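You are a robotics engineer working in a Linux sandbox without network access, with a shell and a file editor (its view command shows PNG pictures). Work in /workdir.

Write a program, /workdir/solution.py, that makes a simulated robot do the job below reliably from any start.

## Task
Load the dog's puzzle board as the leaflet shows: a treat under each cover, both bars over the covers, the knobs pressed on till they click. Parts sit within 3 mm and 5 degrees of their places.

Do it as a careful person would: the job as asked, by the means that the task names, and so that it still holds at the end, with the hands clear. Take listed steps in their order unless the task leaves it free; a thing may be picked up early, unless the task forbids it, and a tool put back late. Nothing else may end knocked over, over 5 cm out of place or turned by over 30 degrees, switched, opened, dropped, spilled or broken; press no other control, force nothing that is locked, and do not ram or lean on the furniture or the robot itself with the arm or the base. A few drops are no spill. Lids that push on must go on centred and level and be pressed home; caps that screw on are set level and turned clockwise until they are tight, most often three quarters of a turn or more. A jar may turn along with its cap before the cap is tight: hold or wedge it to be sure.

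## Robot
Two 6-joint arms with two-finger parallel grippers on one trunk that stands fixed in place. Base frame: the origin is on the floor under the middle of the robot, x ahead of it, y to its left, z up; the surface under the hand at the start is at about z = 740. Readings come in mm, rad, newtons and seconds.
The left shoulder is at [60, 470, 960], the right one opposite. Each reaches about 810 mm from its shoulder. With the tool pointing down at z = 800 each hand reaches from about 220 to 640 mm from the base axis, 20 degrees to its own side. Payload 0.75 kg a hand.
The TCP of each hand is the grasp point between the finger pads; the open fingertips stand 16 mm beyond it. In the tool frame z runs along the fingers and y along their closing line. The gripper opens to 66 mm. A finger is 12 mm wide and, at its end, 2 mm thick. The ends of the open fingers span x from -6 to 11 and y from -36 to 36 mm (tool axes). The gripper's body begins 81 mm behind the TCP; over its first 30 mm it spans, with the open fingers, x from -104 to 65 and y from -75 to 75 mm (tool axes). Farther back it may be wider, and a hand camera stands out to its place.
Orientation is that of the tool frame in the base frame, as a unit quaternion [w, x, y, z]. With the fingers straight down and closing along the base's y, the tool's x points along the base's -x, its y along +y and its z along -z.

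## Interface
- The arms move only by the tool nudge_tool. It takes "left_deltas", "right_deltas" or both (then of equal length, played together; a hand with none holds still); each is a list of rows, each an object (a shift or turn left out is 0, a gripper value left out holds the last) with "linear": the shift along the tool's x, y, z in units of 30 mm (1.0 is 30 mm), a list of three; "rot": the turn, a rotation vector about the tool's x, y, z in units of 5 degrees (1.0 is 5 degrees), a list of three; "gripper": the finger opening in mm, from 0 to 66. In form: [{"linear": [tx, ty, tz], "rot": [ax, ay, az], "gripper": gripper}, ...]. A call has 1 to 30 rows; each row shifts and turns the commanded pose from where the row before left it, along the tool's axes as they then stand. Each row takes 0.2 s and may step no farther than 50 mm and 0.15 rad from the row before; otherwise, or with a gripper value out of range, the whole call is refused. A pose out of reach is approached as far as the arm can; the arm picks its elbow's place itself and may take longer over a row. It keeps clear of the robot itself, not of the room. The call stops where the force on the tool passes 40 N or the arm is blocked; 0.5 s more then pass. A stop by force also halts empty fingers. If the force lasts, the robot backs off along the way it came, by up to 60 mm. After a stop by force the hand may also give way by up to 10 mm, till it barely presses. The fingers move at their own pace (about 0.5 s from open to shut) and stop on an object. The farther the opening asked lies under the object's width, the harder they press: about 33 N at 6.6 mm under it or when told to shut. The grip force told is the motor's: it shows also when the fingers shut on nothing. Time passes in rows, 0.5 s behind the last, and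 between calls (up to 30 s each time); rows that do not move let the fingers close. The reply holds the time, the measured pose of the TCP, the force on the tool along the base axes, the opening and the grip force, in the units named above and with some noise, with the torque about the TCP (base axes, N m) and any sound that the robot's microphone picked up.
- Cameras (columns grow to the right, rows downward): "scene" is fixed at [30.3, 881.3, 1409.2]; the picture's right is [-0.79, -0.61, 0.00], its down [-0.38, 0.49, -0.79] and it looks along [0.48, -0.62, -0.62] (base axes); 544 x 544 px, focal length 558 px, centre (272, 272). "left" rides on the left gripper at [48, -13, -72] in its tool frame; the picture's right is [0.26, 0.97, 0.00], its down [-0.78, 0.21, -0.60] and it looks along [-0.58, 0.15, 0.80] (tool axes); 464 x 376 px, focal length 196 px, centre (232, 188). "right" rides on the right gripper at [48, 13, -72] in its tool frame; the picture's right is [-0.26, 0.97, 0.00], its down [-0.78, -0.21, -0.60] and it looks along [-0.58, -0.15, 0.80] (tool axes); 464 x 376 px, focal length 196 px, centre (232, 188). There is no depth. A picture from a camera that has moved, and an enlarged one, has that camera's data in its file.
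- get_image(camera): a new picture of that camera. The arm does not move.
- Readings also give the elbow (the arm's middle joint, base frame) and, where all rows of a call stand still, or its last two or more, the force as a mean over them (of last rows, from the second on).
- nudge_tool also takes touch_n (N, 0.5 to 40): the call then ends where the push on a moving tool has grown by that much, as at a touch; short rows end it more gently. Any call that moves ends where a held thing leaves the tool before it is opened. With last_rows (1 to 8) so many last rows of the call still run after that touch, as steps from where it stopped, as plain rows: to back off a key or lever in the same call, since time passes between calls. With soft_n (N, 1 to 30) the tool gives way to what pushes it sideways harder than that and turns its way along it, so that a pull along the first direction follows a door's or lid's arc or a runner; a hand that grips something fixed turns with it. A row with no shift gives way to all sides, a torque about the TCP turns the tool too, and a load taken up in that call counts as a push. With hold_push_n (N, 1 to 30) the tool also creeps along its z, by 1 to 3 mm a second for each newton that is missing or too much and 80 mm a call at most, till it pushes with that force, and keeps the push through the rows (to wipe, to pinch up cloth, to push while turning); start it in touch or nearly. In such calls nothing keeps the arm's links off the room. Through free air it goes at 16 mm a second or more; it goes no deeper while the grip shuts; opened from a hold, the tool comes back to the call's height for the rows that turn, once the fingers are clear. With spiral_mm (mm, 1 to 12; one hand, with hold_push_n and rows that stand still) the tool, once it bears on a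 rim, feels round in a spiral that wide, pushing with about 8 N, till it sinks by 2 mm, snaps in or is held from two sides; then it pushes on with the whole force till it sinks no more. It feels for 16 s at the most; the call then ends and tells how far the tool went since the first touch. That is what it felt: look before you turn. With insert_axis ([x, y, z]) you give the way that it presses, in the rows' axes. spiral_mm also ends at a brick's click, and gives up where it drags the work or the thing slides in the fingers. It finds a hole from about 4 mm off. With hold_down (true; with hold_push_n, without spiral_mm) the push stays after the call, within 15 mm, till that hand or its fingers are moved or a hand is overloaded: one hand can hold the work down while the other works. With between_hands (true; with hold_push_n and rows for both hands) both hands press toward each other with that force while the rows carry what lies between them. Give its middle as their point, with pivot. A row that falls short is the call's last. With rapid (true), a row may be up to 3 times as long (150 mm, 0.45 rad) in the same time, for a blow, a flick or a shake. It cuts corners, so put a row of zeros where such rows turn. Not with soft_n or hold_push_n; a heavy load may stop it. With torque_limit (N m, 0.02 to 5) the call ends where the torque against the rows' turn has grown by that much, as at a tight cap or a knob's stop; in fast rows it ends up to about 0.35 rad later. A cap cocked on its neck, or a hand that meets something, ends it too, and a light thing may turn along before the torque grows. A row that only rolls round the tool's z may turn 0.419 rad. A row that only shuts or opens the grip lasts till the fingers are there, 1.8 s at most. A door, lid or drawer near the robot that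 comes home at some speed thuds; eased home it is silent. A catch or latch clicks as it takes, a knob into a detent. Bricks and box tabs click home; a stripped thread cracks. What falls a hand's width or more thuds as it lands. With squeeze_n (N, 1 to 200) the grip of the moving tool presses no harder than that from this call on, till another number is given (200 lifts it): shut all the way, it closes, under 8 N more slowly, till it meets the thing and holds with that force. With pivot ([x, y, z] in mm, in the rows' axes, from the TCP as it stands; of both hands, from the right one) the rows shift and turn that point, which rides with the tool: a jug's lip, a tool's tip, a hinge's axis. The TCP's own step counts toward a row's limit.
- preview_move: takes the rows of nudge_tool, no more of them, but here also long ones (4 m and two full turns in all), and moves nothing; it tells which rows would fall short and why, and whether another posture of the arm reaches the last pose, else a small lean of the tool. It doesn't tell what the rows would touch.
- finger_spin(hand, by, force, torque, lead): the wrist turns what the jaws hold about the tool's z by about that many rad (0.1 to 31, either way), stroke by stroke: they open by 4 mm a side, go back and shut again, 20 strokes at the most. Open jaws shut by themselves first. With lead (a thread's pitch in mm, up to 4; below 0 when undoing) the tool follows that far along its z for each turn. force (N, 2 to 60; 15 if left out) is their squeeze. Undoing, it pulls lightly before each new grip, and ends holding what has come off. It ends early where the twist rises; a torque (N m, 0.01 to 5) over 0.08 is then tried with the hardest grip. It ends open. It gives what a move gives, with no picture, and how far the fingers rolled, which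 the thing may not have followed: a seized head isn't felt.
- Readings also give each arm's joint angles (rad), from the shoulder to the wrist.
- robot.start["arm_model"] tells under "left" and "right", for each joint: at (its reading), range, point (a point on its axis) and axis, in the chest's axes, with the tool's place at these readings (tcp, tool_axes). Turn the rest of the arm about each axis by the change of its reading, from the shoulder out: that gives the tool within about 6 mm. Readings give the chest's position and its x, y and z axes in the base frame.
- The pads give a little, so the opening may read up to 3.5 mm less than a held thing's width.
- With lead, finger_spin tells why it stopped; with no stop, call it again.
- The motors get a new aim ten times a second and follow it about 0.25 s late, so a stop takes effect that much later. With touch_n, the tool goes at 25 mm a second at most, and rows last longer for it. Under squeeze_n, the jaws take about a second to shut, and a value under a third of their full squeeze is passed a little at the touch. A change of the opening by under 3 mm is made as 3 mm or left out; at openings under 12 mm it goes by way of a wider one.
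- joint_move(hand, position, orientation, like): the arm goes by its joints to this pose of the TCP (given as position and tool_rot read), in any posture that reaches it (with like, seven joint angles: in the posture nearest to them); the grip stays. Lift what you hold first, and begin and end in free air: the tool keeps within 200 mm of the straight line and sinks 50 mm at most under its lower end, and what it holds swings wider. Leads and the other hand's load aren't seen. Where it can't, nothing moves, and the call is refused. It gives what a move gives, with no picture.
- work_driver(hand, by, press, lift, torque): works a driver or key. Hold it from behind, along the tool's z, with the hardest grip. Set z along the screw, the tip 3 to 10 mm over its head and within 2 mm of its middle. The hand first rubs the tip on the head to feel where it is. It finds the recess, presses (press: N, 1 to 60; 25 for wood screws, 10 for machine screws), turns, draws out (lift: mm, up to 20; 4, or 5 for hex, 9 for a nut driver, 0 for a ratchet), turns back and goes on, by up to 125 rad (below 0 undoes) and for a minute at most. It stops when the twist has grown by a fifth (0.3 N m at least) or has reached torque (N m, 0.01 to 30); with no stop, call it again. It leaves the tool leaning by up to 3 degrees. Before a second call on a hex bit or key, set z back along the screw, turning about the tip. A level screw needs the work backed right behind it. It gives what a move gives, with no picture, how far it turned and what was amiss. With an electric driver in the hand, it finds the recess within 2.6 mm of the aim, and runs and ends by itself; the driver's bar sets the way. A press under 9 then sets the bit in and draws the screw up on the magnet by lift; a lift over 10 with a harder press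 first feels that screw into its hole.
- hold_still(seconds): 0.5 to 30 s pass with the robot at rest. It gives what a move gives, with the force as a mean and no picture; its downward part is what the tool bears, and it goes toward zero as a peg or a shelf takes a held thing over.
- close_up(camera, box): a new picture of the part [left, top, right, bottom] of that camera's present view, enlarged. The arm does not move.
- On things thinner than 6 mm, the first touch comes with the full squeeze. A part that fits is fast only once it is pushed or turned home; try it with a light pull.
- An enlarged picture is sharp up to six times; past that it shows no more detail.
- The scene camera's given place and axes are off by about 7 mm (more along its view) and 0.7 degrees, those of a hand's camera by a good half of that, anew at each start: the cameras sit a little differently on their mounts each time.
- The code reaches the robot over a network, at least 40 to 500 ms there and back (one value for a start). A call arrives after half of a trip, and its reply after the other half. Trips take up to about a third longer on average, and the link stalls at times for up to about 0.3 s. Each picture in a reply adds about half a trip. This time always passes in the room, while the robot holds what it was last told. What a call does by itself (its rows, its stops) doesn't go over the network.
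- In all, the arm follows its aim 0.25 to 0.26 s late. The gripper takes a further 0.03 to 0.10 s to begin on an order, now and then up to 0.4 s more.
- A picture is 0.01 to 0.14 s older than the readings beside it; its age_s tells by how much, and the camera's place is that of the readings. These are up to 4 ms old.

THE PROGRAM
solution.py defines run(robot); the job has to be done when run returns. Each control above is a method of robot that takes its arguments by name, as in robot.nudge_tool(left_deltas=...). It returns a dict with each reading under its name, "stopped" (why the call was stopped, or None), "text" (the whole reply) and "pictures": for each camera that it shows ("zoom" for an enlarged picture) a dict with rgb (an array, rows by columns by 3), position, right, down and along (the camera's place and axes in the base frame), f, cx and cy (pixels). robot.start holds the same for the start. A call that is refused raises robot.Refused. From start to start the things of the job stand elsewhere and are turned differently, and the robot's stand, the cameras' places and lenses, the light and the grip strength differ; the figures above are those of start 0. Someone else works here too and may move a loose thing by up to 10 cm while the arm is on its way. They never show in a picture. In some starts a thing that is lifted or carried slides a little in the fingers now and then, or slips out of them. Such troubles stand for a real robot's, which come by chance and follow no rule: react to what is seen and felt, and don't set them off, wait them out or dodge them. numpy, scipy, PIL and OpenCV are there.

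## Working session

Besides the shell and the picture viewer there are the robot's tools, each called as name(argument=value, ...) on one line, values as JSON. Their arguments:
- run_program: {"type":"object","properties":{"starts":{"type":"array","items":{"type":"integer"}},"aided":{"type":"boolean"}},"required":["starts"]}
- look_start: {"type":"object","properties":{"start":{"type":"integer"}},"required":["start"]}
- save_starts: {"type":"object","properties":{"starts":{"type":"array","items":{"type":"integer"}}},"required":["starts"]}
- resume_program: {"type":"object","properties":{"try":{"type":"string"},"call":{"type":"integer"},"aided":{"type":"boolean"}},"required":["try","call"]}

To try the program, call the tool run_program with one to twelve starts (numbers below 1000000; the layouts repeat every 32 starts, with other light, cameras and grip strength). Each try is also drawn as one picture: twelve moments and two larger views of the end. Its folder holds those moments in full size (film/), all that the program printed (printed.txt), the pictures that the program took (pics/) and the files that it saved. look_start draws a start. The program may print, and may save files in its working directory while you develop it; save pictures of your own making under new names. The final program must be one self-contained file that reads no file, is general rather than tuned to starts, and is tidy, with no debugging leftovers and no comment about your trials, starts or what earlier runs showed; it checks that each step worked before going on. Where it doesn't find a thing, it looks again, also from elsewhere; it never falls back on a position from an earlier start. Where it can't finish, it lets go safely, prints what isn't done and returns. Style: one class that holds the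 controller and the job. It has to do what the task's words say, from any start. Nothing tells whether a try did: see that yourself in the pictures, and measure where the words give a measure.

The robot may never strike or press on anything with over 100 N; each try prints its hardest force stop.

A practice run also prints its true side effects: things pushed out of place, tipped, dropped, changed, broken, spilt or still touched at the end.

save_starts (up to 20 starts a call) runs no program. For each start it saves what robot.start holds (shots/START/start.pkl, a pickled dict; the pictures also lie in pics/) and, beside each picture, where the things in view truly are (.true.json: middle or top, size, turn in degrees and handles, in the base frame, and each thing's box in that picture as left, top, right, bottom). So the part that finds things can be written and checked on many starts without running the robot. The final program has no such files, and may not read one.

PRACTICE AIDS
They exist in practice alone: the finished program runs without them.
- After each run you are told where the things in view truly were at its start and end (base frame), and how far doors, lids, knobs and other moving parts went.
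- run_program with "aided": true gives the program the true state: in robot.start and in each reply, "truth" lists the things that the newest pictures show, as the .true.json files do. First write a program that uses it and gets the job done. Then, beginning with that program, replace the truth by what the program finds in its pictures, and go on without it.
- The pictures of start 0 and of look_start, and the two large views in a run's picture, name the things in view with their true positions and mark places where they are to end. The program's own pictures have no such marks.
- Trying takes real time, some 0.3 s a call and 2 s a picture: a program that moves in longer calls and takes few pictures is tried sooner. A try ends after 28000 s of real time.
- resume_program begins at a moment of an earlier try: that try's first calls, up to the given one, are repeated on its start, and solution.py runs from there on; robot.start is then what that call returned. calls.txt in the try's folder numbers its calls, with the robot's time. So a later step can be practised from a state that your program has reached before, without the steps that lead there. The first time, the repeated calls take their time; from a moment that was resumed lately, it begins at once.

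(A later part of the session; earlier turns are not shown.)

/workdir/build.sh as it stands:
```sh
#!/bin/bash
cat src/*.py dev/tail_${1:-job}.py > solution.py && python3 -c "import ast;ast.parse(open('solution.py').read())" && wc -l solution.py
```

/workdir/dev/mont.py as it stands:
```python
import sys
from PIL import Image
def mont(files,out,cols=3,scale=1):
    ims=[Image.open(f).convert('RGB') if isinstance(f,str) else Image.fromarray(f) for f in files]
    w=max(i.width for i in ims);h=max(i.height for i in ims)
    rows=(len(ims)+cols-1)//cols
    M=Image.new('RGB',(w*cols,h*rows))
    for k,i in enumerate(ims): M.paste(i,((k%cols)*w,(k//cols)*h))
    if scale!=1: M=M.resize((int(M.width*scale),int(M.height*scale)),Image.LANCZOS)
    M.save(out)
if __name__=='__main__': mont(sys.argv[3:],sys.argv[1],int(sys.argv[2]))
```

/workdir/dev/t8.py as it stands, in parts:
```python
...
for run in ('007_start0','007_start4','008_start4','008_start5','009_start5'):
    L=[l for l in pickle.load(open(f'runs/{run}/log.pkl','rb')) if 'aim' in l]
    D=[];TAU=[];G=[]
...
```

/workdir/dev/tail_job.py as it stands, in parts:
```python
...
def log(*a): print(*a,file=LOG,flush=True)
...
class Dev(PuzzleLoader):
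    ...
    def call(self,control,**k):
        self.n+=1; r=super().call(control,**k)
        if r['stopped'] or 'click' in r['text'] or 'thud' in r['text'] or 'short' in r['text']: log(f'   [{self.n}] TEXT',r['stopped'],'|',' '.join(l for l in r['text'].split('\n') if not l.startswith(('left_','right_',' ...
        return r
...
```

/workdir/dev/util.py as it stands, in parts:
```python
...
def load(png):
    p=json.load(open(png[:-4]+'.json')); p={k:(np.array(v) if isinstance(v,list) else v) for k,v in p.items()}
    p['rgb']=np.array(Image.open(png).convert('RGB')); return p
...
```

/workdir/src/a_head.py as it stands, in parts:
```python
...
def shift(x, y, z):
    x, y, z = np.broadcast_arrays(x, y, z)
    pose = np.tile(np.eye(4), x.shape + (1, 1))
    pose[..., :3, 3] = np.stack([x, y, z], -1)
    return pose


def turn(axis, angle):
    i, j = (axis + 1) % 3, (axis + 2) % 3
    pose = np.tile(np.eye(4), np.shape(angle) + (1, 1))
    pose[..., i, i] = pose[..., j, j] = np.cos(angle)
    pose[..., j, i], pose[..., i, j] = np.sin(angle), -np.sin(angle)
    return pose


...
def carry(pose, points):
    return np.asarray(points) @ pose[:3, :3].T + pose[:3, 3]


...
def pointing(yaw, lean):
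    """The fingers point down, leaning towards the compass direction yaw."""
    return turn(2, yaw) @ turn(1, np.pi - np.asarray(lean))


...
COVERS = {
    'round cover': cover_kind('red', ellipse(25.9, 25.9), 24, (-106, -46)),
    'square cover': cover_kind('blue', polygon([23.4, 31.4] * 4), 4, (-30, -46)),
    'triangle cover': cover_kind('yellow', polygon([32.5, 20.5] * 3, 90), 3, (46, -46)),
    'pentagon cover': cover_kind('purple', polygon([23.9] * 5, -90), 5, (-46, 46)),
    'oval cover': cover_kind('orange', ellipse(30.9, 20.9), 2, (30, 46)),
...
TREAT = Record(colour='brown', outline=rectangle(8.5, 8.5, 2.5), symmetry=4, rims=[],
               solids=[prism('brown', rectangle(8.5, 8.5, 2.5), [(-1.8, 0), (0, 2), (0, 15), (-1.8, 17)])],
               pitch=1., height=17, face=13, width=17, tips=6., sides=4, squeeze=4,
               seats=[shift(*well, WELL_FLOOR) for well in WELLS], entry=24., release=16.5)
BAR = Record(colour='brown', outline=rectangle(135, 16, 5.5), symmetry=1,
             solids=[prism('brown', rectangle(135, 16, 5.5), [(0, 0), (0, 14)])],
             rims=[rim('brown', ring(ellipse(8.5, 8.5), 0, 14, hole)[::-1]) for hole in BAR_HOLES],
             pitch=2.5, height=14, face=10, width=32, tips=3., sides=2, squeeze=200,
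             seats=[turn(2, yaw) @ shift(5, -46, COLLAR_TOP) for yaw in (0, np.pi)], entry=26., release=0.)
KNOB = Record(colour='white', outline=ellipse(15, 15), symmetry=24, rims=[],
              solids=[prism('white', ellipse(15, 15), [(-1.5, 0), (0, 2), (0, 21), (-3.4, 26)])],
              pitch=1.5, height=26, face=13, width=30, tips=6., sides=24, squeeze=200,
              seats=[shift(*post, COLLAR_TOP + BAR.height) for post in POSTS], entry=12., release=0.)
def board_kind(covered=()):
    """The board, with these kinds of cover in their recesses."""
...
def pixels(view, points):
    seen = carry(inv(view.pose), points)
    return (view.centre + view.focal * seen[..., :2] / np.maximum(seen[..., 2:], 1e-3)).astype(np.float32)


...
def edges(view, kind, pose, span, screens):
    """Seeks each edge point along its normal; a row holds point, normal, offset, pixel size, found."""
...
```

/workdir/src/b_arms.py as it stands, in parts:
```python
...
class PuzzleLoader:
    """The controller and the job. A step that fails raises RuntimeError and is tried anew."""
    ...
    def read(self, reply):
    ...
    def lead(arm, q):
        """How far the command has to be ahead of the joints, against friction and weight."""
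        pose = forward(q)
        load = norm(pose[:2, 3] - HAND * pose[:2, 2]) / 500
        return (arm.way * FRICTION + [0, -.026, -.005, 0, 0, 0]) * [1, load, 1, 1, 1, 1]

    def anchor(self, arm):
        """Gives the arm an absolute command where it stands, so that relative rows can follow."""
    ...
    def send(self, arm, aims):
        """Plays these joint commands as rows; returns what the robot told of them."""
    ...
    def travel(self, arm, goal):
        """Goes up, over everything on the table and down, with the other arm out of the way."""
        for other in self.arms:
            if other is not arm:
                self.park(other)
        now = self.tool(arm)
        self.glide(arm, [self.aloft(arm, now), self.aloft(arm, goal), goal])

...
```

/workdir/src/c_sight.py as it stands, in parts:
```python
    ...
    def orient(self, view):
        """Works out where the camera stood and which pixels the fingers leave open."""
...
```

```bash
cd /workdir; tail -n +19 runs/012_start10/log.txt | cut -c1-260
```

```text
      [35] glide right miss [-0.2  0.1  1.4] q [ 0.7  0.4  1.6  0.5  0.8 -1.5] dq [-1.2 -3.8  3.6  8.0 -2.7 -3.5] way [ 1.0 -1.0  1.0 -1.0 -1.0  1.0]
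      [37] glide right miss [-1.0  0.8  3.8] q [ 0.7  0.9  0.7  0.3  1.4 -1.1] dq [  1.0 -10.0   7.9   3.8  -4.2  -0.3] way [ 1.0  1.0 -1.0 -1.0  1.0  1.0]
      [39] glide right miss [-0.2 -0.0  2.1] q [ 0.9  0.3  1.7  0.0  0.5 -0.5] dq [-0.6 -6.2  5.1  4.3 -6.9 -0.3] way [ 1.0 -1.0  1.0 -1.0 -1.0  1.0]
      [41] glide right miss [ 0.2 -0.6  2.8] q [ 1.1  0.8  0.6 -0.3  1.5  0.6] dq [ -1.1 -16.2  21.8   1.0 -15.4   5.3] way [ 1.0  1.0 -1.0 -1.0  1.0  1.0]
      [43] glide right miss [0.1 0.1 1.7] q [ 1.2  0.4  1.5 -0.5  0.8  1.5] dq [ 1.6 -2.5  0.3 -6.6  0.5 -0.3] way [ 1.0 -1.0  1.0 -1.0 -1.0  1.0]
      [45] glide right miss [-0.9 -0.2  3.3] q [ 1.2  0.9  0.7 -0.5  1.4  2.4] dq [  3.5 -10.2  11.3  -8.6  -4.5   7.8] way [ 1.0  1.0 -1.0 -1.0  1.0  1.0]
      [47] glide right miss [ 0.6 -1.6 -0.4] q [-0.2 -0.2  2.1 -0.0  1.2  0.0] dq [-6.2  3.9 -2.7  1.9 -0.9 -5.0] way [-1.0 -1.0  1.0  1.0  1.0 -1.0]
      [48] glide left miss [-0.2 -0.4  0.4] q [-0.8  0.4  1.5  0.0  0.9 -0.0] dq [ 0.2 -0.0 -1.5 -3.6  1.5  6.0] way [-1.0  1.0 -1.0  1.0 -1.0 -1.0]
      [50] glide left miss [ 0.8 -1.0  1.6] q [-1.2  0.6  1.2  0.6  1.2 -2.5] dq [-0.9  2.0 -6.7  5.3  2.5 -4.2] way [-1.0  1.0 -1.0  1.0  1.0 -1.0]
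      [52] glide left miss [ 0.3 -1.2 -0.6] q [-0.9  0.3  1.8  0.0  0.4 -1.2] dq [-1.6  4.5 -5.2  2.6  2.2 -3.1] way [ 1.0 -1.0  1.0 -1.0 -1.0  1.0]
      [54] glide left miss [-0.1 -1.1  1.2] q [-0.8  0.8  0.7 -0.0  1.5 -1.1] dq [-2.1  1.5 -6.7  2.0  2.0 -5.6] way [ 1.0  1.0 -1.0 -1.0  1.0  1.0]
      [56] glide left miss [ 0.7 -1.0  0.6] q [-1.1  0.3  1.8  0.6  0.7 -1.1] dq [-0.2  2.6 -5.7  0.7  2.7 -5.4] way [-1.0 -1.0  1.0  1.0 -1.0  1.0]
      [58] glide left miss [ 0.2 -1.4  1.5] q [-0.7  0.8  0.7 -0.1  1.7  1.0] dq [-1.1  0.2 -5.1 -1.4 -1.8 -2.7] way [ 1.0  1.0 -1.0 -1.0  1.0  1.0]
      [60] glide left miss [-0.5 -2.5  0.6] q [-0.6  0.2  1.8 -0.6  0.7  1.1] dq [ -5.6   1.7  -4.5   1.8  -0.2 -10.7] way [ 1.0 -1.0  1.0 -1.0 -1.0  1.0]
      [62] glide left miss [-0.0 -2.1  0.6] q [-0.4  0.6  1.3 -0.6  1.2  2.6] dq [-4.0  0.7 -3.3  0.8 -2.4 -9.5] way [ 1.0  1.0 -1.0 -1.0  1.0  1.0]
calib True 15 741.4239705006584 [1.8 0.8 1.4 1.6 1.9 1.7 1.6 1.3 1.3 5.7 1.1 1.8 2.3 1.0 0.7]
board (array([467.0,  16.7, 741.4]), np.float64(-161.6))
treat (array([ 504.0, -361.8,  745.0]), np.float64(1.1))
treat (array([ 489.3, -408.6,  745.4]), np.float64(9.7))
treat (array([ 538.1, -424.6,  745.2]), np.float64(-3.2))
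treat (array([ 584.0, -438.9,  744.2]), np.float64(80.2))
treat (array([ 550.3, -379.9,  745.1]), np.float64(72.3))
treat (array([ 598.6, -393.0,  744.7]), np.float64(-28.5))
round cover (array([567.3, 409.8, 741.1]), np.float64(-7.6))
square cover (array([606.7, 538.4, 741.3]), np.float64(-18.2))
triangle cover (array([605.9, 281.2, 740.6]), np.float64(25.3))
pentagon cover (array([362.3, 377.4, 740.1]), np.float64(88.5))
oval cover (array([708.7, 499.6, 740.4]), np.float64(-21.7))
hexagon cover (array([478.5, 219.9, 740.7]), np.float64(17.5))
bar (array([ 323.4, -320.6,  738.4]), np.float64(-86.1))
bar (array([ 565.2, -183.3,  739.6]), np.float64(5.1))
knob (array([457.8, 389.4, 740.5]), np.float64(6.7))
knob (array([658.3, 409.2, 741.2]), np.float64(-1.3))
DRAG board [467.0  16.7 741.4] -162 140.29071636843855 (array([103.9,  44.6]), array([-144.9,   38.8,    0.0]))
[63] APPROACH board right at [467.0  16.7 741.4] -162 lean 0 gap 0 t 158.8
      [65] glide left miss [-0.3 -1.1 -0.0] q [ 0.3 -0.2  2.1 -0.0  1.2 -0.0] dq [-5.1 -4.5  4.8  2.5 -4.7 -3.8] way [ 1.0 -1.0  1.0  1.0  1.0 -1.0]
      [66] glide right miss [ 0.4 -0.9  2.3] q [ 0.9  0.7  1.2  0.0  1.3 -0.1] dq [-0.9 -8.2  7.1 -1.9 -3.8  5.1] way [ 1.0  1.0  1.0  1.0 -1.0 -1.0]
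      [67] grip 0 -> 0.0 25.9 moved [ 0.2 -0.4 -0.5]
   [68] refit board True score 0.95 share 0.52 n1 moved [-0.4  0.5 -0.3  0.3  0.2  0.0] z -0.3
      [69] glide right miss [-0.5 -0.2  1.5] q [ 0.9  0.8  1.2  0.0  1.2 -0.0] dq [-0.8 -8.1  9.9  3.5 -7.7  1.4] way [ 1.0  1.0  1.0 -1.0 -1.0  1.0]
   [70] refit board True score 0.90 share 0.39 n2 moved [ 0.0  0.1 -0.5 -0.1  0.1  0.0] z -0.8
      [71] trim [ -0.2  -0.4 -27.9   0.5  -0.1  -0.2] -> [ 0.7  0.2 -0.4 -0.1 -0.1  0.4] dq [ -2.1  38.1  28.2   7.9 -73.9   4.4] daim [ -7.2  37.5  30.4  11.0 -76.1  -0.4] F [1.0 2.0 2.0]
   arrived [ 0.6  0.4 -0.4 -0.1  0.0  0.4]
      [73] glide right miss [-13.9  -0.8  -6.7] q [1.2 0.7 1.5 0.0 1.0 0.2] dq [22.0  7.0 12.8 11.6  0.1  4.8] way [ 1.0 -1.0  1.0  1.0 -1.0  1.0]
      [75] glide right miss [-0.8 -1.1  0.7] q [1.2 0.6 1.4 0.0 1.2 0.2] dq [ 0.5 -8.6 12.9  0.6 -9.8 -2.4] way [ 0.0 -1.0 -1.0  0.0  1.0  0.0]
      [76] glide right miss [-0.9 -0.3  0.3] q [1.2 0.5 1.2 0.0 1.4 0.2] dq [  3.1  -7.7  12.0  -4.3 -11.1   8.9] way [ 0.0 -1.0 -1.0  0.0  1.0 -1.0]
DRAG board [367.7  18.7 741.2] 179 59.24098309298592 (array([105.2,  44.0]), array([-26.0, -15.0,   0.0]))
[77] APPROACH board right at [367.7  18.7 741.2] 179 lean 0 gap 0 t 216.1
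      [78] glide right miss [-1.4 -0.2  1.6] q [ 1.1  0.6  1.4  0.0  1.2 -0.1] dq [ 3.8 -7.4  7.2 -3.8 -3.8  0.5] way [-1.0  1.0  1.0  1.0 -1.0 -1.0]
      [79] grip 0 -> 0.0 25.6 moved [-0.1 -0.2 -0.4]
   [80] refit board True score 0.92 share 0.81 n1 moved [-0.9 -0.2 -0.8 -0.5  0.2  0.0] z -1.0
      [81] glide right miss [-1.4 -0.5  0.7] q [ 1.1  0.7  1.4  0.0  1.0 -0.1] dq [ 1.7 -4.7  6.0  1.2 -1.7  4.5] way [ 1.0  1.0  1.0 -1.0 -1.0 -1.0]
   [82] refit board True score 0.83 share 0.55 n2 moved [ 0.2  0.1 -0.1 -0.2  0.0  0.0] z -1.1
      [83] trim [-1.2 -0.5 -2.5  0.2 -0.0 -0.2] -> [ 0.4 -0.1  0.5  0.4 -0.5  0.3] dq [ 0.0  5.8  0.8  6.8 -1.0  4.8] daim [ 0.0  5.1  0.0 10.7  0.7  8.6] F [ 0.0 -0.0  2.0]
      [84] trim [  0.4  -0.1 -25.5   0.4  -0.5   0.3] -> [-0.1  0.9 -0.4  0.2 -0.1 -0.4] dq [  0.7  41.3  19.3  -5.5 -66.3  -9.0] daim [  1.3  39.5  23.6 -10.9 -72.9  -9.5] F [1.0 2.0 2.0]
   arrived [ 0.7 -0.4 -0.4  0.0  0.2 -0.4]
      [85] glide right miss [-11.4  -3.1  -5.2] q [ 1.2  0.6  1.6  0.0  0.9 -0.0] dq [15.8  1.4 18.7 12.2 -1.1  1.2] way [ 1.0 -1.0  1.0 -1.0 -1.0  1.0]
      [87] glide right miss [-0.7 -0.7  0.1] q [ 1.2  0.5  1.5  0.0  1.1 -0.0] dq [ 0.8 -5.6  9.7  0.1 -8.7 -1.1] way [ 0.0 -1.0 -1.0  0.0  1.0  0.0]
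      [88] glide right miss [-0.2 -0.4  0.2] q [ 1.2  0.4  1.4  0.0  1.3 -0.0] dq [-0.1 -3.2  4.5  0.5 -3.5 -1.4] way [ 0.0 -1.0 -1.0  0.0  1.0  0.0]
DRAG board [360.7  13.2 741.4] -180 54.226724047195006 (array([-106.2,  -45.7]), array([-19.3,  -5.2,   0.0]))
[89] APPROACH board left at [360.7  13.2 741.4] -180 lean 10 gap 0 t 235.8
      [90] glide right miss [ 0.8 -2.1 -0.5] q [-0.2 -0.2  2.1  0.0  1.2 -0.0] dq [-8.3  1.5  0.1  3.0 -6.5 -5.2] way [-1.0 -1.0  1.0  0.0  1.0 -1.0]
      [91] glide left miss [ 0.7 -2.2  5.6] q [-0.8  0.8  1.1 -0.0  1.2 -0.0] dq [-1.3 -6.5 -5.9 -1.9  1.5 -0.6] way [-1.0  1.0  1.0  1.0 -1.0 -1.0]
      [92] grip 0 -> 0.0 25.8 moved [-0.0 -0.3 -0.3]
   [93] refit board True score 0.91 share 0.61 n2 moved [-1.1 -1.0 -0.1 -0.1  0.2  0.0] z -0.1
      [94] glide left miss [ 1.2 -0.4  1.9] q [-0.8  0.8  1.1 -0.0  1.0 -0.0] dq [ 1.3  0.7 -7.9 -1.0  6.0 -9.4] way [-1.0  1.0  1.0  1.0 -1.0  1.0]
   [95] refit board True score 0.91 share 0.46 n2 moved [ 0.2  0.1  0.0  0.0 -0.1  0.1] z -0.1
      [96] trim [  1.3  -0.8 -27.4  -0.2   0.2   0.7] -> [ 1.1 -1.7  3.3 -0.7 -0.3 -0.2] dq [ -0.2  57.2  -2.7   4.9 -42.4 -19.0] daim [  0.0  50.3   0.0   2.1 -46.6 -21.3] F [-2.0  2.0  0.0]
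   arrived [ 2.4  0.3  2.9 -0.3  0.7 -0.2]
      [97] glide left miss [-7.3 -4.6 -3.0] q [-0.8  0.9  1.2  0.0  0.9 -0.1] dq [-12.5   7.7  -6.3  -8.6  12.3  -0.5] way [-1.0 -1.0  1.0  1.0 -1.0 -1.0]
      [99] glide left miss [ 0.0 -1.1 -2.0] q [-0.8  0.7  1.1 -0.0  1.1 -0.0] dq [-1.3  6.6 -5.4 -0.2  0.0  0.0] way [ 0.0 -1.0 -1.0  0.0  1.0  0.0]
      [100] glide left miss [ 0.0 -1.5 -2.8] q [-0.8  0.7  1.0 -0.0  1.4 -0.0] dq [-2.1  7.1 -3.6  0.9 -2.1 -7.4] way [ 0.0 -1.0 -1.0  0.0  1.0  1.0]
DRAG board [360.5  14.6 741.4] -180 54.41317775482446 (array([105.0,  43.8]), array([-19.3,  -5.2,   0.0]))
[101] APPROACH board right at [360.5  14.6 741.4] -180 lean 0 gap 0 t 263.1
      [102] glide left miss [ 0.2 -1.5  0.1] q [ 0.3 -0.2  2.1 -0.0  1.2 -0.0] dq [ -6.5  -1.7   1.3   2.2  -1.0 -10.8] way [ 1.0 -1.0  1.0 -1.0  1.0  1.0]
      [103] glide right miss [-1.1  0.1  2.1] q [ 1.1  0.6  1.4  0.0  1.2 -0.1] dq [ 1.3 -7.6  6.0  1.9 -3.8  7.4] way [ 1.0  1.0  1.0  0.0 -1.0 -1.0]
      [104] grip 0 -> 0.0 26.0 moved [-0.1 -0.1 -0.3]
   [105] refit board True score 0.92 share 0.81 n2 moved [ 0.2  0.7 -0.6 -0.6 -0.1 -0.1] z -0.6
      [106] glide right miss [ 0.4 -2.4 -0.1] q [ 1.1  0.6  1.5  0.0  1.0 -0.1] dq [ -2.6  -9.9  19.3  -0.1 -16.9  -2.5] way [ 1.0  1.0  1.0  1.0 -1.0  1.0]
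   [107] refit board True score 0.86 share 0.57 n2 moved [-0.0 -0.1 -0.3 -0.1  0.1 -0.0] z -0.8
      [108] trim [ 0.6 -2.5 -3.4  0.5 -0.3 -0.0] -> [-1.4  2.2  2.3  0.3 -0.3 -0.0] dq [ -8.1  -0.9  24.1   1.2 -25.5  -9.0] daim [ -7.8 -41.6  23.8  -7.2 -27.8  -9.4] F [ 3.0  6.0 -2.0]
      [109] trim [-1.4  2.2  0.0  0.3 -0.3 -0.0] -> [-0.8  0.3  0.4 -0.4 -0.4  0.1] dq [ -0.4  -0.9   3.3   8.8 -12.2  -3.0] daim [ 0.0  0.0  0.0 18.3 -6.7 -6.2] F [ 2.0  4.0 -0.0]
      [110] trim [-0.8  0.3  2.7 -0.4 -0.4  0.1] -> [-0.6 -0.5  0.5 -0.6 -0.5  0.2] dq [-0.0 -4.5  0.1  3.0  0.3  0.0] daim [ 0.0 -5.5  0.0  4.8 13.3 -4.3] F [ 2.0  5.0 -2.0]
      [111] trim [ -0.6  -0.5 -25.5  -0.6  -0.5   0.2] -> [ 1.9  2.1 -0.9  0.5 -0.3 -0.3] dq [  7.3  47.0   8.4 -11.9 -39.4   5.0] daim [ 11.0  88.8   0.0 -19.5 -47.7  16.6] F [-2.0 -1.0  1.0]
   arrived [ 2.6  0.9 -0.9 -0.1  0.5 -0.3]
      [112] glide right miss [-10.8  -1.3  -1.8] q [ 1.2  0.7  1.6  0.0  0.9 -0.0] dq [17.2 -4.2 15.4  8.6  1.1  7.8] way [ 1.0 -1.0  1.0 -1.0 -1.0  1.0]
      [114] glide right miss [-0.8 -1.7 -0.1] q [ 1.2  0.5  1.5  0.0  1.1 -0.0] dq [ -0.1  -8.3  15.0   0.9 -11.5  -2.1] way [ 0.0 -1.0 -1.0  0.0  1.0  0.0]
      [115] glide right miss [-1.2 -2.1 -0.5] q [ 1.2  0.4  1.4  0.0  1.3 -0.0] dq [ 0.8 -9.3 16.8 -0.3 -9.5 -0.5] way [ 0.0 -1.0 -1.0  0.0  1.0  0.0]
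DRAG board [359.2  13.3 741.0] -180 53.37908093773704 None
[116] APPROACH treat right at [ 584.0 -438.9  744.2] 80 lean 0 gap 39 t 293.2
      [117] glide right miss [-0.4 -0.6  0.7] q [0.1 0.7 1.2 0.0 1.2 0.2] dq [-0.5 -4.6  5.9 -1.7 -4.0 -5.8] way [-1.0  1.0  1.0  0.0 -1.0  1.0]
      [118] grip 39 -> 38.9 0.0 moved [-0.6 -0.4 -1.8]
   [119] refit treat True score 0.98 share 1.38 n1 moved [-1.0 -1.5 -1.7 -0.3 -0.1  1.4] z 1.1
      [120] glide right miss [ 0.3 -0.3  1.5] q [0.1 0.8 1.2 0.0 1.1 0.2] dq [-1.7 -4.7  3.5  3.0 -3.1 -6.5] way [-1.0  1.0  1.0  0.0 -1.0 -1.0]
   [121] refit treat True score 1.00 share 1.41 n1 moved [ 0.0 -0.2 -0.5 -0.1 -0.2  1.9] z 0.6
      [122] trim [ 1.0  0.1  0.0  0.3 -0.3  2.0] -> [ 0.7 -1.3  0.9  0.0 -0.3 -0.2] dq [  0.5   2.5  -1.4   6.8  -2.2 -41.6] daim [  0.0   0.0   0.0   3.8  -5.1 -35.6] F [2.0 0.0 2.0]
      [123] trim [  0.7  -1.3 -19.1   0.0  -0.3  -0.2] -> [ 1.1  1.3  1.2  0.6 -0.6  0.1] dq [ -0.6  38.4  -0.0 -12.2 -33.2  10.0] daim [  0.0  36.2   0.0 -13.2 -35.2  14.7] F [-1.0 -1.0  1.0]
   arrived [ 0.8 -1.3  1.2  0.7  0.5  0.1]
      [124] grip 0 -> 15.8 6.0 moved [ 0.5 -0.3 -1.3]
      [125] glide right miss [-0.7  1.1 -1.0] q [ 0.1  0.8  1.2 -0.0  1.2  0.1] dq [ -0.2  -3.3   9.8   6.6 -10.2 -13.4] way [-1.0 -1.0 -1.0 -1.0  1.0  1.0]
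   [126] refit treat True score 0.96 share 0.39 n1 moved [-0.4 -1.2 -0.1  0.0 -0.4 -1.2] z 51.4
[126] FIT treat right [106.0  46.0  10.0] lean 1
      [127] glide right miss [-0.2 -1.6  0.9] q [ 1.2  0.6  1.5  0.0  1.1 -0.5] dq [ 0.2 -8.8 12.8 -2.8 -8.6  3.6] way [ 1.0  1.0  1.0  1.0 -1.0 -1.0]
   [128] refit treat True score 0.90 share 0.42 n2 moved [-0.7 -0.8 -1.3 -0.8 -0.6 -1.7] z 66.7
   [128] refit board True score 0.84 share 0.78 n2 moved [-0.1  0.0 -0.7  0.1  0.2  0.1] z -1.1
      [129] glide right miss [-1.0 -0.8  0.6] q [ 1.2  0.6  1.5  0.0  1.0 -0.5] dq [ 1.4 -6.0  9.0 -0.6 -5.9  4.0] way [ 1.0  1.0  1.0 -1.0 -1.0  1.0]
   [130] refit treat False score 0.50 share 0.23 n2 moved [-1.0  0.2  0.1  0.1 -0.2 -0.3] z 40.5
[130] SETBACK the treat is not to be seen in the fingers
[130] FIT treat right [106.0  46.0  10.0] lean 1
      [131] glide right miss [-1.1 -1.3  0.8] q [ 1.2  0.6  1.5 -0.0  1.1 -0.5] dq [ -0.8 -10.7  16.3   4.8 -13.1  -2.1] way [ 1.0  1.0  1.0 -1.0 -1.0  1.0]
   [132] refit treat True score 0.74 share 0.36 n2 moved [-0.9 -0.9 -1.7 -1.2  0.0  1.1] z 65.3
   [132] refit board True score 0.84 share 0.79 n2 moved [-0.1  0.0 -0.1  0.1  0.0 -0.0] z -1.2
      [133] glide right miss [-0.2 -1.1  0.8] q [ 1.2  0.7  1.5 -0.0  1.0 -0.5] dq [ -1.8  -8.5  13.0   3.6 -11.5  -0.3] way [ 1.0  1.0  1.0  1.0 -1.0 -1.0]
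   [134] refit treat False score 0.47 share 0.22 n2 moved [-0.6 -0.5 -0.6 -0.5  0.0  0.5] z 39.7
[134] SETBACK the treat is not to be seen in the fingers
[134] FIT treat right [106.0  46.0  10.0] lean 1
      [135] glide right miss [-1.4 -1.6  1.0] q [ 1.2  0.6  1.5  0.0  1.1 -0.5] dq [  1.3 -12.1  18.3  -0.2 -13.3  -5.5] way [-1.0  1.0  1.0  1.0 -1.0  1.0]
   [136] refit treat True score 0.84 share 0.41 n2 moved [-0.4 -1.0 -1.6 -1.1 -0.1  0.4] z 64.9
   [136] refit board True score 0.82 share 0.76 n2 moved [ 0.1 -0.1 -0.2  0.1 -0.0  0.0] z -1.4
      [137] glide right miss [-0.4 -1.8  0.7] q [ 1.2  0.7  1.5  0.0  1.0 -0.5] dq [  0.4  -9.5  15.2  -3.6 -11.0   7.0] way [ 1.0  1.0  1.0  1.0 -1.0 -1.0]
   [138] refit treat False score 0.52 share 0.23 n2 moved [-1.1 -0.0 -0.0 -0.1 -0.2  0.0] z 39.8
[138] SETBACK the treat is not to be seen in the fingers
[138] FIT treat right [106.0  46.0  10.0] lean 1
      [139] glide right miss [-0.2 -0.4  0.8] q [ 1.2  0.6  1.5 -0.0  1.1 -0.5] dq [-1.8 -6.2  8.3  4.9 -8.1 -5.2] way [ 1.0  1.0  1.0 -1.0 -1.0  1.0]
   [140] refit treat False score 0.68 share 0.33 n2 moved [-1.1 -0.5 -1.2 -0.9 -0.7 -0.7] z 65.9
[140] SETBACK the treat is not to be seen in the fingers
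```

```bash
cd /workdir && cat > dev/replay.py <<'E'
import sys,pickle,glob,json; sys.path.insert(0,'dev'); sys.path.insert(0,'.')
from mont import mont
from PIL import Image
exec(compile(''.join(open(f).read() for f in sorted(glob.glob('src/*.py'))),'core','exec'))
np.set_printoptions(precision=2,suppress=True,linewidth=200)
class Fake:
    Refused=ValueError
    def __init__(s): s.start=pickle.load(open('shots/0/start.pkl','rb'))
def rundir(run): return glob.glob(f'runs/{run}*')[0] if not run.startswith('runs') else run
def restore(run):
    run=f'runs/{run}'; L=pickle.load(open(f'{run}/log.pkl','rb')); d=PuzzleLoader(Fake()); S=L['state']; d.run=run
    P=[d.board]+d.parts
    for p,t in zip(P,S['things']): vars(p).update(t)
    for a,o in zip(d.arms,S['arms']): vars(a).update(o); a.held=None
    d.table=S['table']; d.bare=np.unpackbits(S['bare'])[:d.bare.size].reshape(d.bare.shape)>0
    d.V={o['n']:o for o in L['views']}
    return d,L
def getview(d,n):
    o=d.V[n]; rgb=np.array(Image.open(f"{d.run}/pics/{n:03d}_{o['hand']}.png").convert('RGB'))
    v=Record(**o,raw=rgb,rgb=cv2.GaussianBlur(np.float32(rgb),(0,0),.7),arm=d.arms[o['hand']=='right']); d.orient(v)
    for p,t in zip([d.board]+d.parts,o['things']): p.pose,p.seat=t[1],t[2]
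    d.board.kind=board_kind([p.kind for p in d.parts if p.seat is not None])
    return v
KINDS={'treat':TREAT,'bar':BAR,'knob':KNOB,**COVERS}
def scr(d,lst): return [Record(pose=p,kind=d.board.kind if n=='board' else KINDS[n]) for n,p in lst]
def overlay(v,kind=None,pose=None,screens=(),scale=1,im=None):
    if im is None:
        im=v.raw.copy(); im[cv2.morphologyEx(v.open,cv2.MORPH_GRADIENT,np.ones((2,2)))>0]=(255,255,0)
        im=cv2.resize(im,None,fx=scale,fy=scale,interpolation=cv2.INTER_CUBIC)
    if kind is not None:
        E=edges(v,kind,pose,1.5,screens)
        for e,u in zip(E,(pixels(v,carry(pose,E[:,:3]))+.5)*scale-.5):
            cv2.circle(im,(int(u[0]*16),int(u[1]*16)),14,(0,255,255) if e[8] and abs(e[6])<.5+.8*e[7] else (255,0,255),-1,cv2.LINE_AA,4)
    return im
def fitpic(d,n,scale=2,crop=None):
    v=getview(d,n); im=overlay(v,scale=scale); P=[d.board]+d.parts
    for k,g,p,sp,sc in v.fits: im=overlay(v,P[k].kind,p,scr(d,sc),scale,im)
    if crop:
        k,g,p,sp,sc=next((f for f in v.fits if f[0]),v.fits[0]); c=np.int32(pixels(v,carry(p,[0,0,8]))*scale); h=crop*scale//2
        c=np.clip(c,h,np.array(im.shape[1::-1])-h); im=im[c[1]-h:c[1]+h,c[0]-h:c[0]+h].copy()
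    cv2.putText(im,str(n),(4,16),0,.55,(255,255,255),2); return im
E
cat > dev/show.py <<'E'
exec(open('dev/replay.py').read())
# usage: show.py run scale crop cols n...
d,L=restore(sys.argv[1]); sc,crop,cols=map(int,sys.argv[2:5])
mont([fitpic(d,int(n),sc,crop) for n in sys.argv[5:]],'tmp/a.png',cols)
E
python3 dev/show.py 012_start10 4 120 3 119 121 126 128 130 140
```

```text
Traceback (most recent call last):
  File "/workdir/dev/show.py", line 4, in <module>
    mont([fitpic(d,int(n),sc,crop) for n in sys.argv[5:]],'tmp/a.png',cols)
          ~~~~~~^^^^^^^^^^^^^^^^^^
  File "<string>", line 36, in fitpic
  File "<string>", line 19, in getview
FileNotFoundError: [Errno 2] No such file or directory: 'runs/012_start10/pics/119_right.png'
```

View /workdir/tmp/a.png

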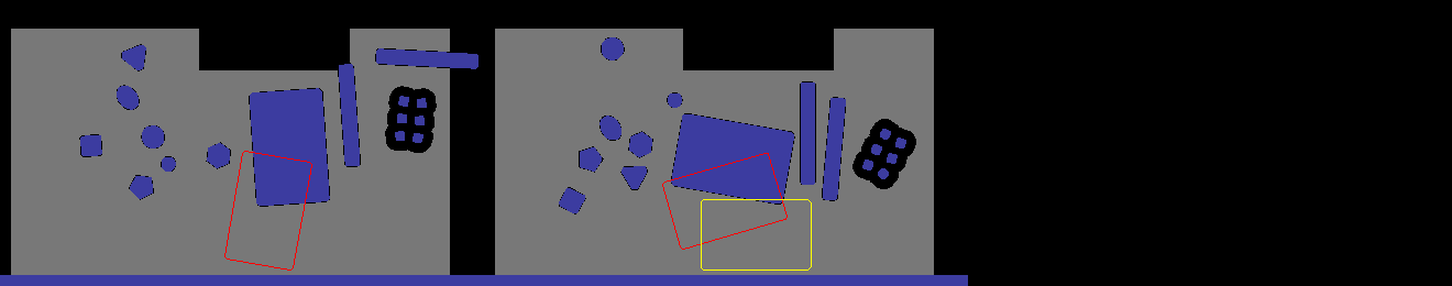

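```bash
cd /workdir && ls runs/012_start10/pics | grep png | tr '\n' ' '; tail -3 runs/012_start10/calls.txt
```

```text
000_left.png 000_right.png 000_scene.png 009_left.png 011_left.png 014_left.png 016_left.png 019_left.png 021_left.png 025_right.png 028_right.png 030_right.png 033_right.png 035_right.png 038_right.png 041_right.png 044_right.png 046_right.png 049_right.png 051_right.png 054_right.png 056_right.png 059_right.png 063_left.png 066_left.png 068_left.png 071_left.png 073_left.png 076_left.png 078_left.png 081_left.png 088_right.png 090_right.png 098_right.png 102_right.png 104_right.png 112_right.png 117_left.png 119_left.png 126_left.png 130_right.png 133_right.png 143_right.png 146_right.png 148_right.png 154_right.png 156_right.png 158_right.png 160_right.png 163_right.png 165_right.png 167_right.png 169_right.png 138 332.9 s get_image
139 335.9 s nudge_tool
140 336.2 s get_image
```

```bash
cd /workdir && python3 - <<'E'
s=open('dev/replay.py').read()
s=s.replace("    d.V={o['n']:o for o in L['views']}\n","""    d.V={o['n']:o for o in L['views']}
    files=sorted((f for f in glob.glob(f'{run}/pics/*.png') if '/000_' not in f),key=lambda f:int(f.split('/')[-1].split('_')[0]))
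    for o,f in zip(L['views'][::-1],files[::-1]): o['file']=f
""").replace("""Image.open(f"{d.run}/pics/{n:03d}_{o['hand']}.png")""","Image.open(o['file'])")
open('dev/replay.py','w').write(s)
E
python3 dev/show.py 012_start10 4 120 3 119 121 126 128 130 140
```

```text
(no output)
```

View /workdir/tmp/a.png

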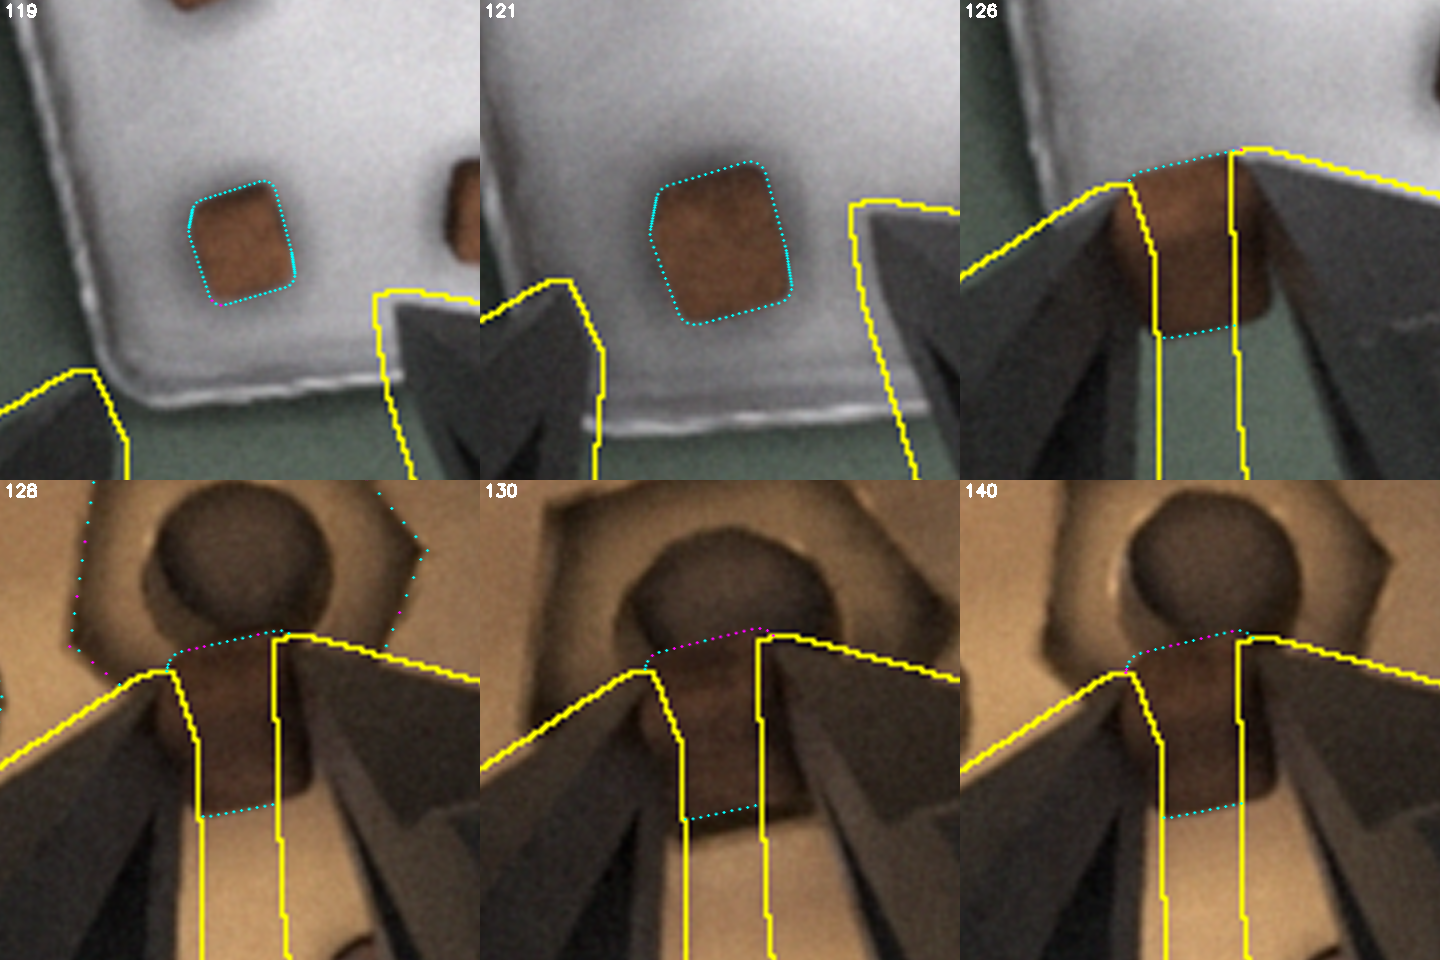

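```bash
cd /workdir && cat > dev/tail_creep.py <<'E'


import pickle
def run(robot):
    d=PuzzleLoader(robot); out=[]; rng=np.random.default_rng(1)
    for arm in d.arms: d.anchor(arm)
    for arm in d.arms:
        for radius in (560,380):
            goal=arm.shoulder@turn(2,arm.signs[0]*.3)@shift(radius,0,-60)@pointing(0,.1)
            d.travel(arm,goal); arm.way[:]=0; q0=arm.q.copy(); base=q0+d.lead(arm,q0)
            for k in range(10):
                aim=base+rng.uniform(-1,1,6)*np.array([.012,.05,.02,.014,.018,.016]) if k else arm.aim
                d.send(arm,[aim]); out.append((arm.hand,radius,k,d.reply['t'],aim,arm.q,arm.force))
                for sec in (.5,.5,1,3):
                    d.call('hold_still',seconds=sec); out.append((arm.hand,radius,k,d.reply['t'],aim,arm.q,arm.force))
    pickle.dump(out,open('log.pkl','wb'))
E
./build.sh creep
```

```text
1181 solution.py
```

run_program(starts=[10])

```text
start 10: the program ran to its end; ended at 394 s after 208 calls; force stops 0; side effects: none; picture: runs/013_start10/film.png
truly, at the start (base frame, mm): puzzle board middle [464.0, 16.0, 775.0], turned -161.0 degrees; dog treat middle [503.0, -365.0, 752.0], turned -101.0 degrees; dog treat middle [488.0, -410.0, 752.0], turned -120.0 degrees; dog treat middle [549.0, -379.0, 752.0], turned -104.0 degrees; dog treat middle [534.0, -425.0, 752.0], turned -93.0 degrees; dog treat middle [594.0, -394.0, 752.0], turned -113.0 degrees; dog treat middle [579.0, -440.0, 752.0], turned -98.0 degrees; round cover middle [561.0, 410.0, 759.0], turned -150.0 degrees; square cover middle [601.0, 538.0, 759.0], turned 162.0 degrees; triangle cover middle [597.0, 276.0, 759.0], turned 145.0 degrees; hexagon cover middle [474.0, 220.0, 759.0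], turned 18.0 degrees; oval cover middle [702.0, 499.0, 759.0], turned -25.0 degrees; pentagon cover middle [360.0, 374.0, 759.0], turned -127.0 degrees; lock bar middle [562.0, -183.0, 747.0], turned 6.0 degrees; lock bar middle [322.0, -319.0, 747.0], turned -86.0 degrees; lock knob middle [654.0, 409.0, 753.0], turned 19.0 degrees
truly, at the end (base frame, mm): puzzle board middle [464.0, 16.0, 775.0], turned -161.0 degrees; dog treat middle [503.0, -365.0, 752.0], turned -101.0 degrees; dog treat middle [488.0, -410.0, 752.0], turned -120.0 degrees; dog treat middle [549.0, -379.0, 752.0], turned -104.0 degrees; dog treat middle [534.0, -425.0, 752.0], turned -93.0 degrees; dog treat middle [594.0, -394.0, 752.0], turned -113.0 degrees; dog treat middle [579.0, -440.0, 752.0], turned -98.0 degrees; round cover middle [561.0, 410.0, 759.0], turned -150.0 degrees; square cover middle [601.0, 538.0, 759.0], turned 162.0 degrees; triangle cover middle [597.0, 276.0, 759.0], turned 145.0 degrees; hexagon cover middle [474.0, 220.0, 759.0], turned 18.0 degrees; oval cover middle [702.0, 499.0, 759.0], turned -25.0 degrees; pentagon cover middle [360.0, 374.0, 759.0], turned -127.0 degrees; lock bar middle [562.0, -183.0, 747.0], turned 6.0 degrees; lock bar middle [322.0, -319.0, 747.0], turned -86.0 degrees; lock knob middle [654.0, 409.0, 753.0], turned 19.0 degrees
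```

```bash
cd /workdir && cat > dev/cr.py <<'E'
import pickle,numpy as np
np.set_printoptions(precision=1,suppress=True,linewidth=220,floatmode='fixed',sign=' ')
L=pickle.load(open('runs/013_start10/log.pkl','rb'))
for blk in (0,2,3):
  B=L[blk*50:blk*50+50]; print(B[0][0],B[0][1],B[0][5].round(2),[round(b[3]-B[5][3],1) for b in B[5:10]])
  for k in range(10):
    r=B[k*5:k*5+5]; prev=B[k*5-1][5] if k else r[0][5]
    print(' | '.join(f'j{j} {(r[0][4]-prev)[j]*1e3:6.1f}>'+' '.join(f'{(b[4]-b[5])[j]*1e3:5.1f}' for b in r[::2]) for j in range(6)))
E
python3 dev/cr.py
```

```text
left 560 [-0.3  0.7  1.0 -0.0  1.3  0.0] [0.0, 1.3, 2.6, 4.4, 8.2]
j0    1.4>  1.4   1.2   1.0 | j1  -11.4>-11.4 -13.2 -14.7 | j2   -3.7> -3.7  -0.2   2.7 | j3    0.2>  0.2   0.1   0.0 | j4   -7.1> -7.1  -7.7  -8.0 | j5    1.5>  1.5   1.5   1.5
j0   -0.2> -0.7  -0.4  -0.3 | j1   13.6> -5.0 -10.7 -12.2 | j2  -12.6>-12.0  -4.9  -1.3 | j3   12.4>  0.2   0.3   0.3 | j4   -7.4> -0.1  -5.6  -6.2 | j5   -2.5> -1.5  -1.5  -1.5
j0    7.2>  5.6   4.9   3.5 | j1  -66.3>-55.0 -53.1 -47.1 | j2   15.0>  9.9   8.3  -1.5 | j3  -25.4> -8.7  -8.2  -3.0 | j4    9.7> -3.6  -4.6  -1.9 | j5    2.2>  2.2   2.2   1.2
j0   -8.4> -0.9  -0.8  -0.4 | j1   -9.2> -8.5  -9.5 -10.9 | j2  -11.3>-10.7  -8.8  -6.8 | j3    8.9>  0.4   0.5   0.6 | j4  -24.2> -7.9  -5.5  -5.3 | j5   -3.1> -3.1  -3.1  -3.1
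j0   -3.4> -1.1  -0.9  -0.0 | j1  -63.5>-52.4 -50.0 -46.9 | j2   11.1>  3.8   3.3   1.9 | j3   -4.3> -4.1  -4.4  -4.1 | j4    7.4> -0.5  -3.1  -2.7 | j5   15.4>  6.4   4.4   4.4
j0   18.2>  2.4   1.9   1.3 | j1   -0.6> -7.0 -10.4 -12.0 | j2   -6.5> -6.3  -4.6  -3.1 | j3   -4.2> -1.5  -1.7  -1.2 | j4  -14.4> -5.5  -5.6  -5.3 | j5    4.0> -3.0  -3.0  -3.0
j0   -9.4> -4.5  -1.7  -1.2 | j1  -72.9>-56.2 -47.8 -44.2 | j2    0.2>  0.2  -1.2  -3.7 | j3   12.8>  4.8  -1.6  -1.5 | j4   11.0> -6.9  -2.9  -2.2 | j5   -4.6> -4.6  -2.6  -2.6
j0  -12.7> -2.5  -2.5  -2.1 | j1   -3.0> -5.2  -8.1  -9.5 | j2  -10.3>-10.0  -8.0  -7.3 | j3  -21.5> -2.4  -0.4  -0.3 | j4   -1.2> -0.8  -1.3  -0.5 | j5   -4.7> -2.7  -2.7  -2.7
j0   11.2>  1.9   0.8   0.7 | j1  -36.4>-36.5 -35.5 -33.2 | j2    7.9>  7.5  -1.6  -5.3 | j3   12.2>  3.2   2.1   2.1 | j4   -5.2> -5.5  -1.6   0.5 | j5   -5.9> -0.9  -0.9  -0.9
j0  -10.0> -2.3  -1.8  -1.3 | j1   22.8> -7.7 -12.7 -14.7 | j2  -11.6> -7.9  -2.8   0.9 | j3    9.8>  2.7   0.9   1.1 | j4  -11.0> -4.1  -8.0  -9.8 | j5    0.7>  0.7   0.7   0.7
right 560 [ 0.3  0.7  1.0  0.0  1.3 -0.0] [0.0, 1.3, 2.6, 4.4, 8.2]
j0    2.1>  2.1   1.4   1.0 | j1   -5.9> -5.9  -6.6  -8.0 | j2  -15.8>-15.8 -14.1 -11.6 | j3   -0.3> -0.3   0.2   0.0 | j4    3.5>  3.5   3.5   2.7 | j5   -1.5> -1.5  -1.5  -1.5
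j0   10.7>  2.1   0.7  -0.1 | j1  -56.9>-47.0 -44.6 -41.5 | j2   -8.7> -9.3  -9.6  -9.6 | j3  -11.7>  0.5   2.3   2.0 | j4  -10.2> -0.1   1.4   1.4 | j5    8.4> -1.6  -3.6  -3.6
j0   -7.3> -2.8  -1.4  -1.1 | j1  -52.9>-47.2 -44.0 -41.5 | j2   -4.8> -4.2  -6.5  -8.0 | j3   11.8>  0.3  -1.9  -1.8 | j4   16.0>  7.2   5.3   4.5 | j5  -13.4>  2.6   4.6   4.6
j0   -3.8> -2.4  -1.4  -1.2 | j1   29.6> -0.1  -2.0  -3.6 | j2    6.0> -6.6  -9.6 -12.9 | j3   -3.4> -3.6  -3.6  -0.5 | j4   -3.3>  3.1   4.9   6.4 | j5    1.8>  2.8   2.8   2.8
j0  -12.7> -2.7  -1.9  -1.2 | j1  -67.2>-48.6 -43.4 -40.6 | j2  -30.6>-16.8 -16.4 -15.0 | j3   -2.0>  0.4  -0.0   0.2 | j4    1.5>  0.1   2.3   3.8 | j5    9.5>  1.5   1.5   1.5
j0   19.5>  1.7   1.3   0.2 | j1   16.5> -6.9  -8.6 -10.3 | j2    5.2>  3.3   1.5  -1.4 | j3   12.7>  2.7   2.6   2.6 | j4   14.1>  2.8   2.9   1.8 | j5   12.4>  1.4   1.4   1.4
j0   -6.6> -2.0  -2.0  -1.2 | j1  -37.7>-38.2 -37.7 -36.2 | j2  -29.9>-13.1  -7.8  -4.4 | j3   -5.0> -5.2  -3.2  -1.9 | j4  -12.0> -6.9  -6.9  -4.2 | j5  -23.8> -0.8  -0.8  -0.8
j0   -5.6> -3.0  -2.4  -1.3 | j1   -7.7> -8.0  -9.1 -11.0 | j2    4.3>  0.9   0.2  -0.1 | j3    6.0> -1.2  -1.0  -1.3 | j4    7.1>  2.7  -1.4  -2.3 | j5   -0.2> -0.2  -0.2  -0.2
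j0    9.7>  2.3   1.4   0.6 | j1  -49.4>-49.3 -47.9 -45.4 | j2   -0.1> -0.8  -0.5  -0.9 | j3    0.9>  0.8   1.2   0.9 | j4  -16.7> -8.4  -8.3  -6.9 | j5   18.5>  4.5   2.5   2.5
j0  -18.1> -3.0  -1.4  -0.2 | j1  -46.3>-45.5 -44.3 -42.0 | j2   -3.4> -3.4  -3.1  -1.7 | j3    0.7>  0.1  -0.1  -0.3 | j4    2.6>  1.3  -1.0  -2.3 | j5   10.2>  5.2   5.2   3.2
right 380 [ 0.3  0.1  2.0  0.0  0.9 -0.0] [0.0, 1.2, 2.5, 4.3, 8.1]
j0    2.7>  2.7   2.9   2.6 | j1  -32.6>-32.6 -32.0 -29.5 | j2    1.3>  1.3  -0.7  -3.1 | j3   -3.6> -3.6  -5.6  -5.7 | j4   -4.5> -4.5  -2.8  -2.2 | j5    2.5>  2.5   2.5   2.5
j0    2.9>  1.6   1.0   0.8 | j1    4.6>  2.1  -1.1  -2.1 | j2   -9.5> -9.1  -9.1  -8.4 | j3   -7.4> -0.1  -0.3  -0.4 | j4   -1.5>  0.5   1.2   1.4 | j5   14.1>  0.1   0.1   0.1
j0   -9.4> -4.1  -3.8  -2.9 | j1   27.4> -0.2  -1.2  -2.0 | j2    1.1>  1.9  -0.5  -3.6 | j3    1.0>  1.1   1.2   1.6 | j4   10.2>  3.6   3.1   2.6 | j5  -17.8> -3.8  -3.8  -3.8
j0    1.4>  2.2   0.9   1.1 | j1  -50.4>-36.2 -34.9 -32.4 | j2  -33.3>-14.7 -10.2  -7.3 | j3    5.4>  2.8   3.2  -1.8 | j4   14.5>  0.1  -3.7  -4.0 | j5   -6.9> -1.9  -1.9   0.1
j0    9.9> -1.6  -2.7  -2.2 | j1  -38.5>-34.0 -32.3 -29.9 | j2    0.4>  0.6  -0.9  -3.1 | j3    9.7>  8.1   6.5   4.7 | j4  -38.3> -8.0  -7.5  -6.5 | j5    0.7> -3.3  -4.3  -4.3
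j0    3.8>  0.7  -0.3  -1.4 | j1  -48.0>-35.9 -34.5 -32.1 | j2   22.5>  3.8   1.6  -0.6 | j3   -3.7> -0.2  -0.2   0.2 | j4   21.9>  6.1   2.2   1.9 | j5    6.2> -0.8  -2.8  -2.8
j0  -16.7> -3.1  -1.0  -1.6 | j1   17.7> -0.4  -2.0  -3.6 | j2  -33.5>-16.1 -12.3  -8.5 | j3   -4.2> -3.4  -3.3  -1.6 | j4  -13.7> -7.4  -6.7  -5.9 | j5   -7.7> -0.7  -0.7  -0.7
j0   -7.2> -3.6  -3.3  -3.4 | j1  -57.4>-37.9 -32.2 -29.7 | j2   13.0>  5.8  -0.0  -2.9 | j3   -3.3> -1.0   4.1   4.1 | j4    9.2> -1.1  -1.1   0.8 | j5    3.4> -0.6  -5.6  -5.6
j0   14.2>  4.1   0.9   0.0 | j1   21.3> -0.9  -3.1  -4.6 | j2   -1.3> -1.2  -3.0  -4.5 | j3    1.3> -2.8  -2.4  -2.8 | j4    0.5> -1.8   0.4   0.5 | j5  -17.0> -3.0  -3.0  -3.0
j0  -18.9> -4.1  -3.0  -3.1 | j1   18.5> -1.2  -2.8  -3.4 | j2   -6.9> -7.2  -6.6  -6.4 | j3   10.8>  5.1   4.8   4.7 | j4   -8.6> -3.5  -3.2  -2.2 | j5    8.6> -0.4  -0.4  -0.4
```

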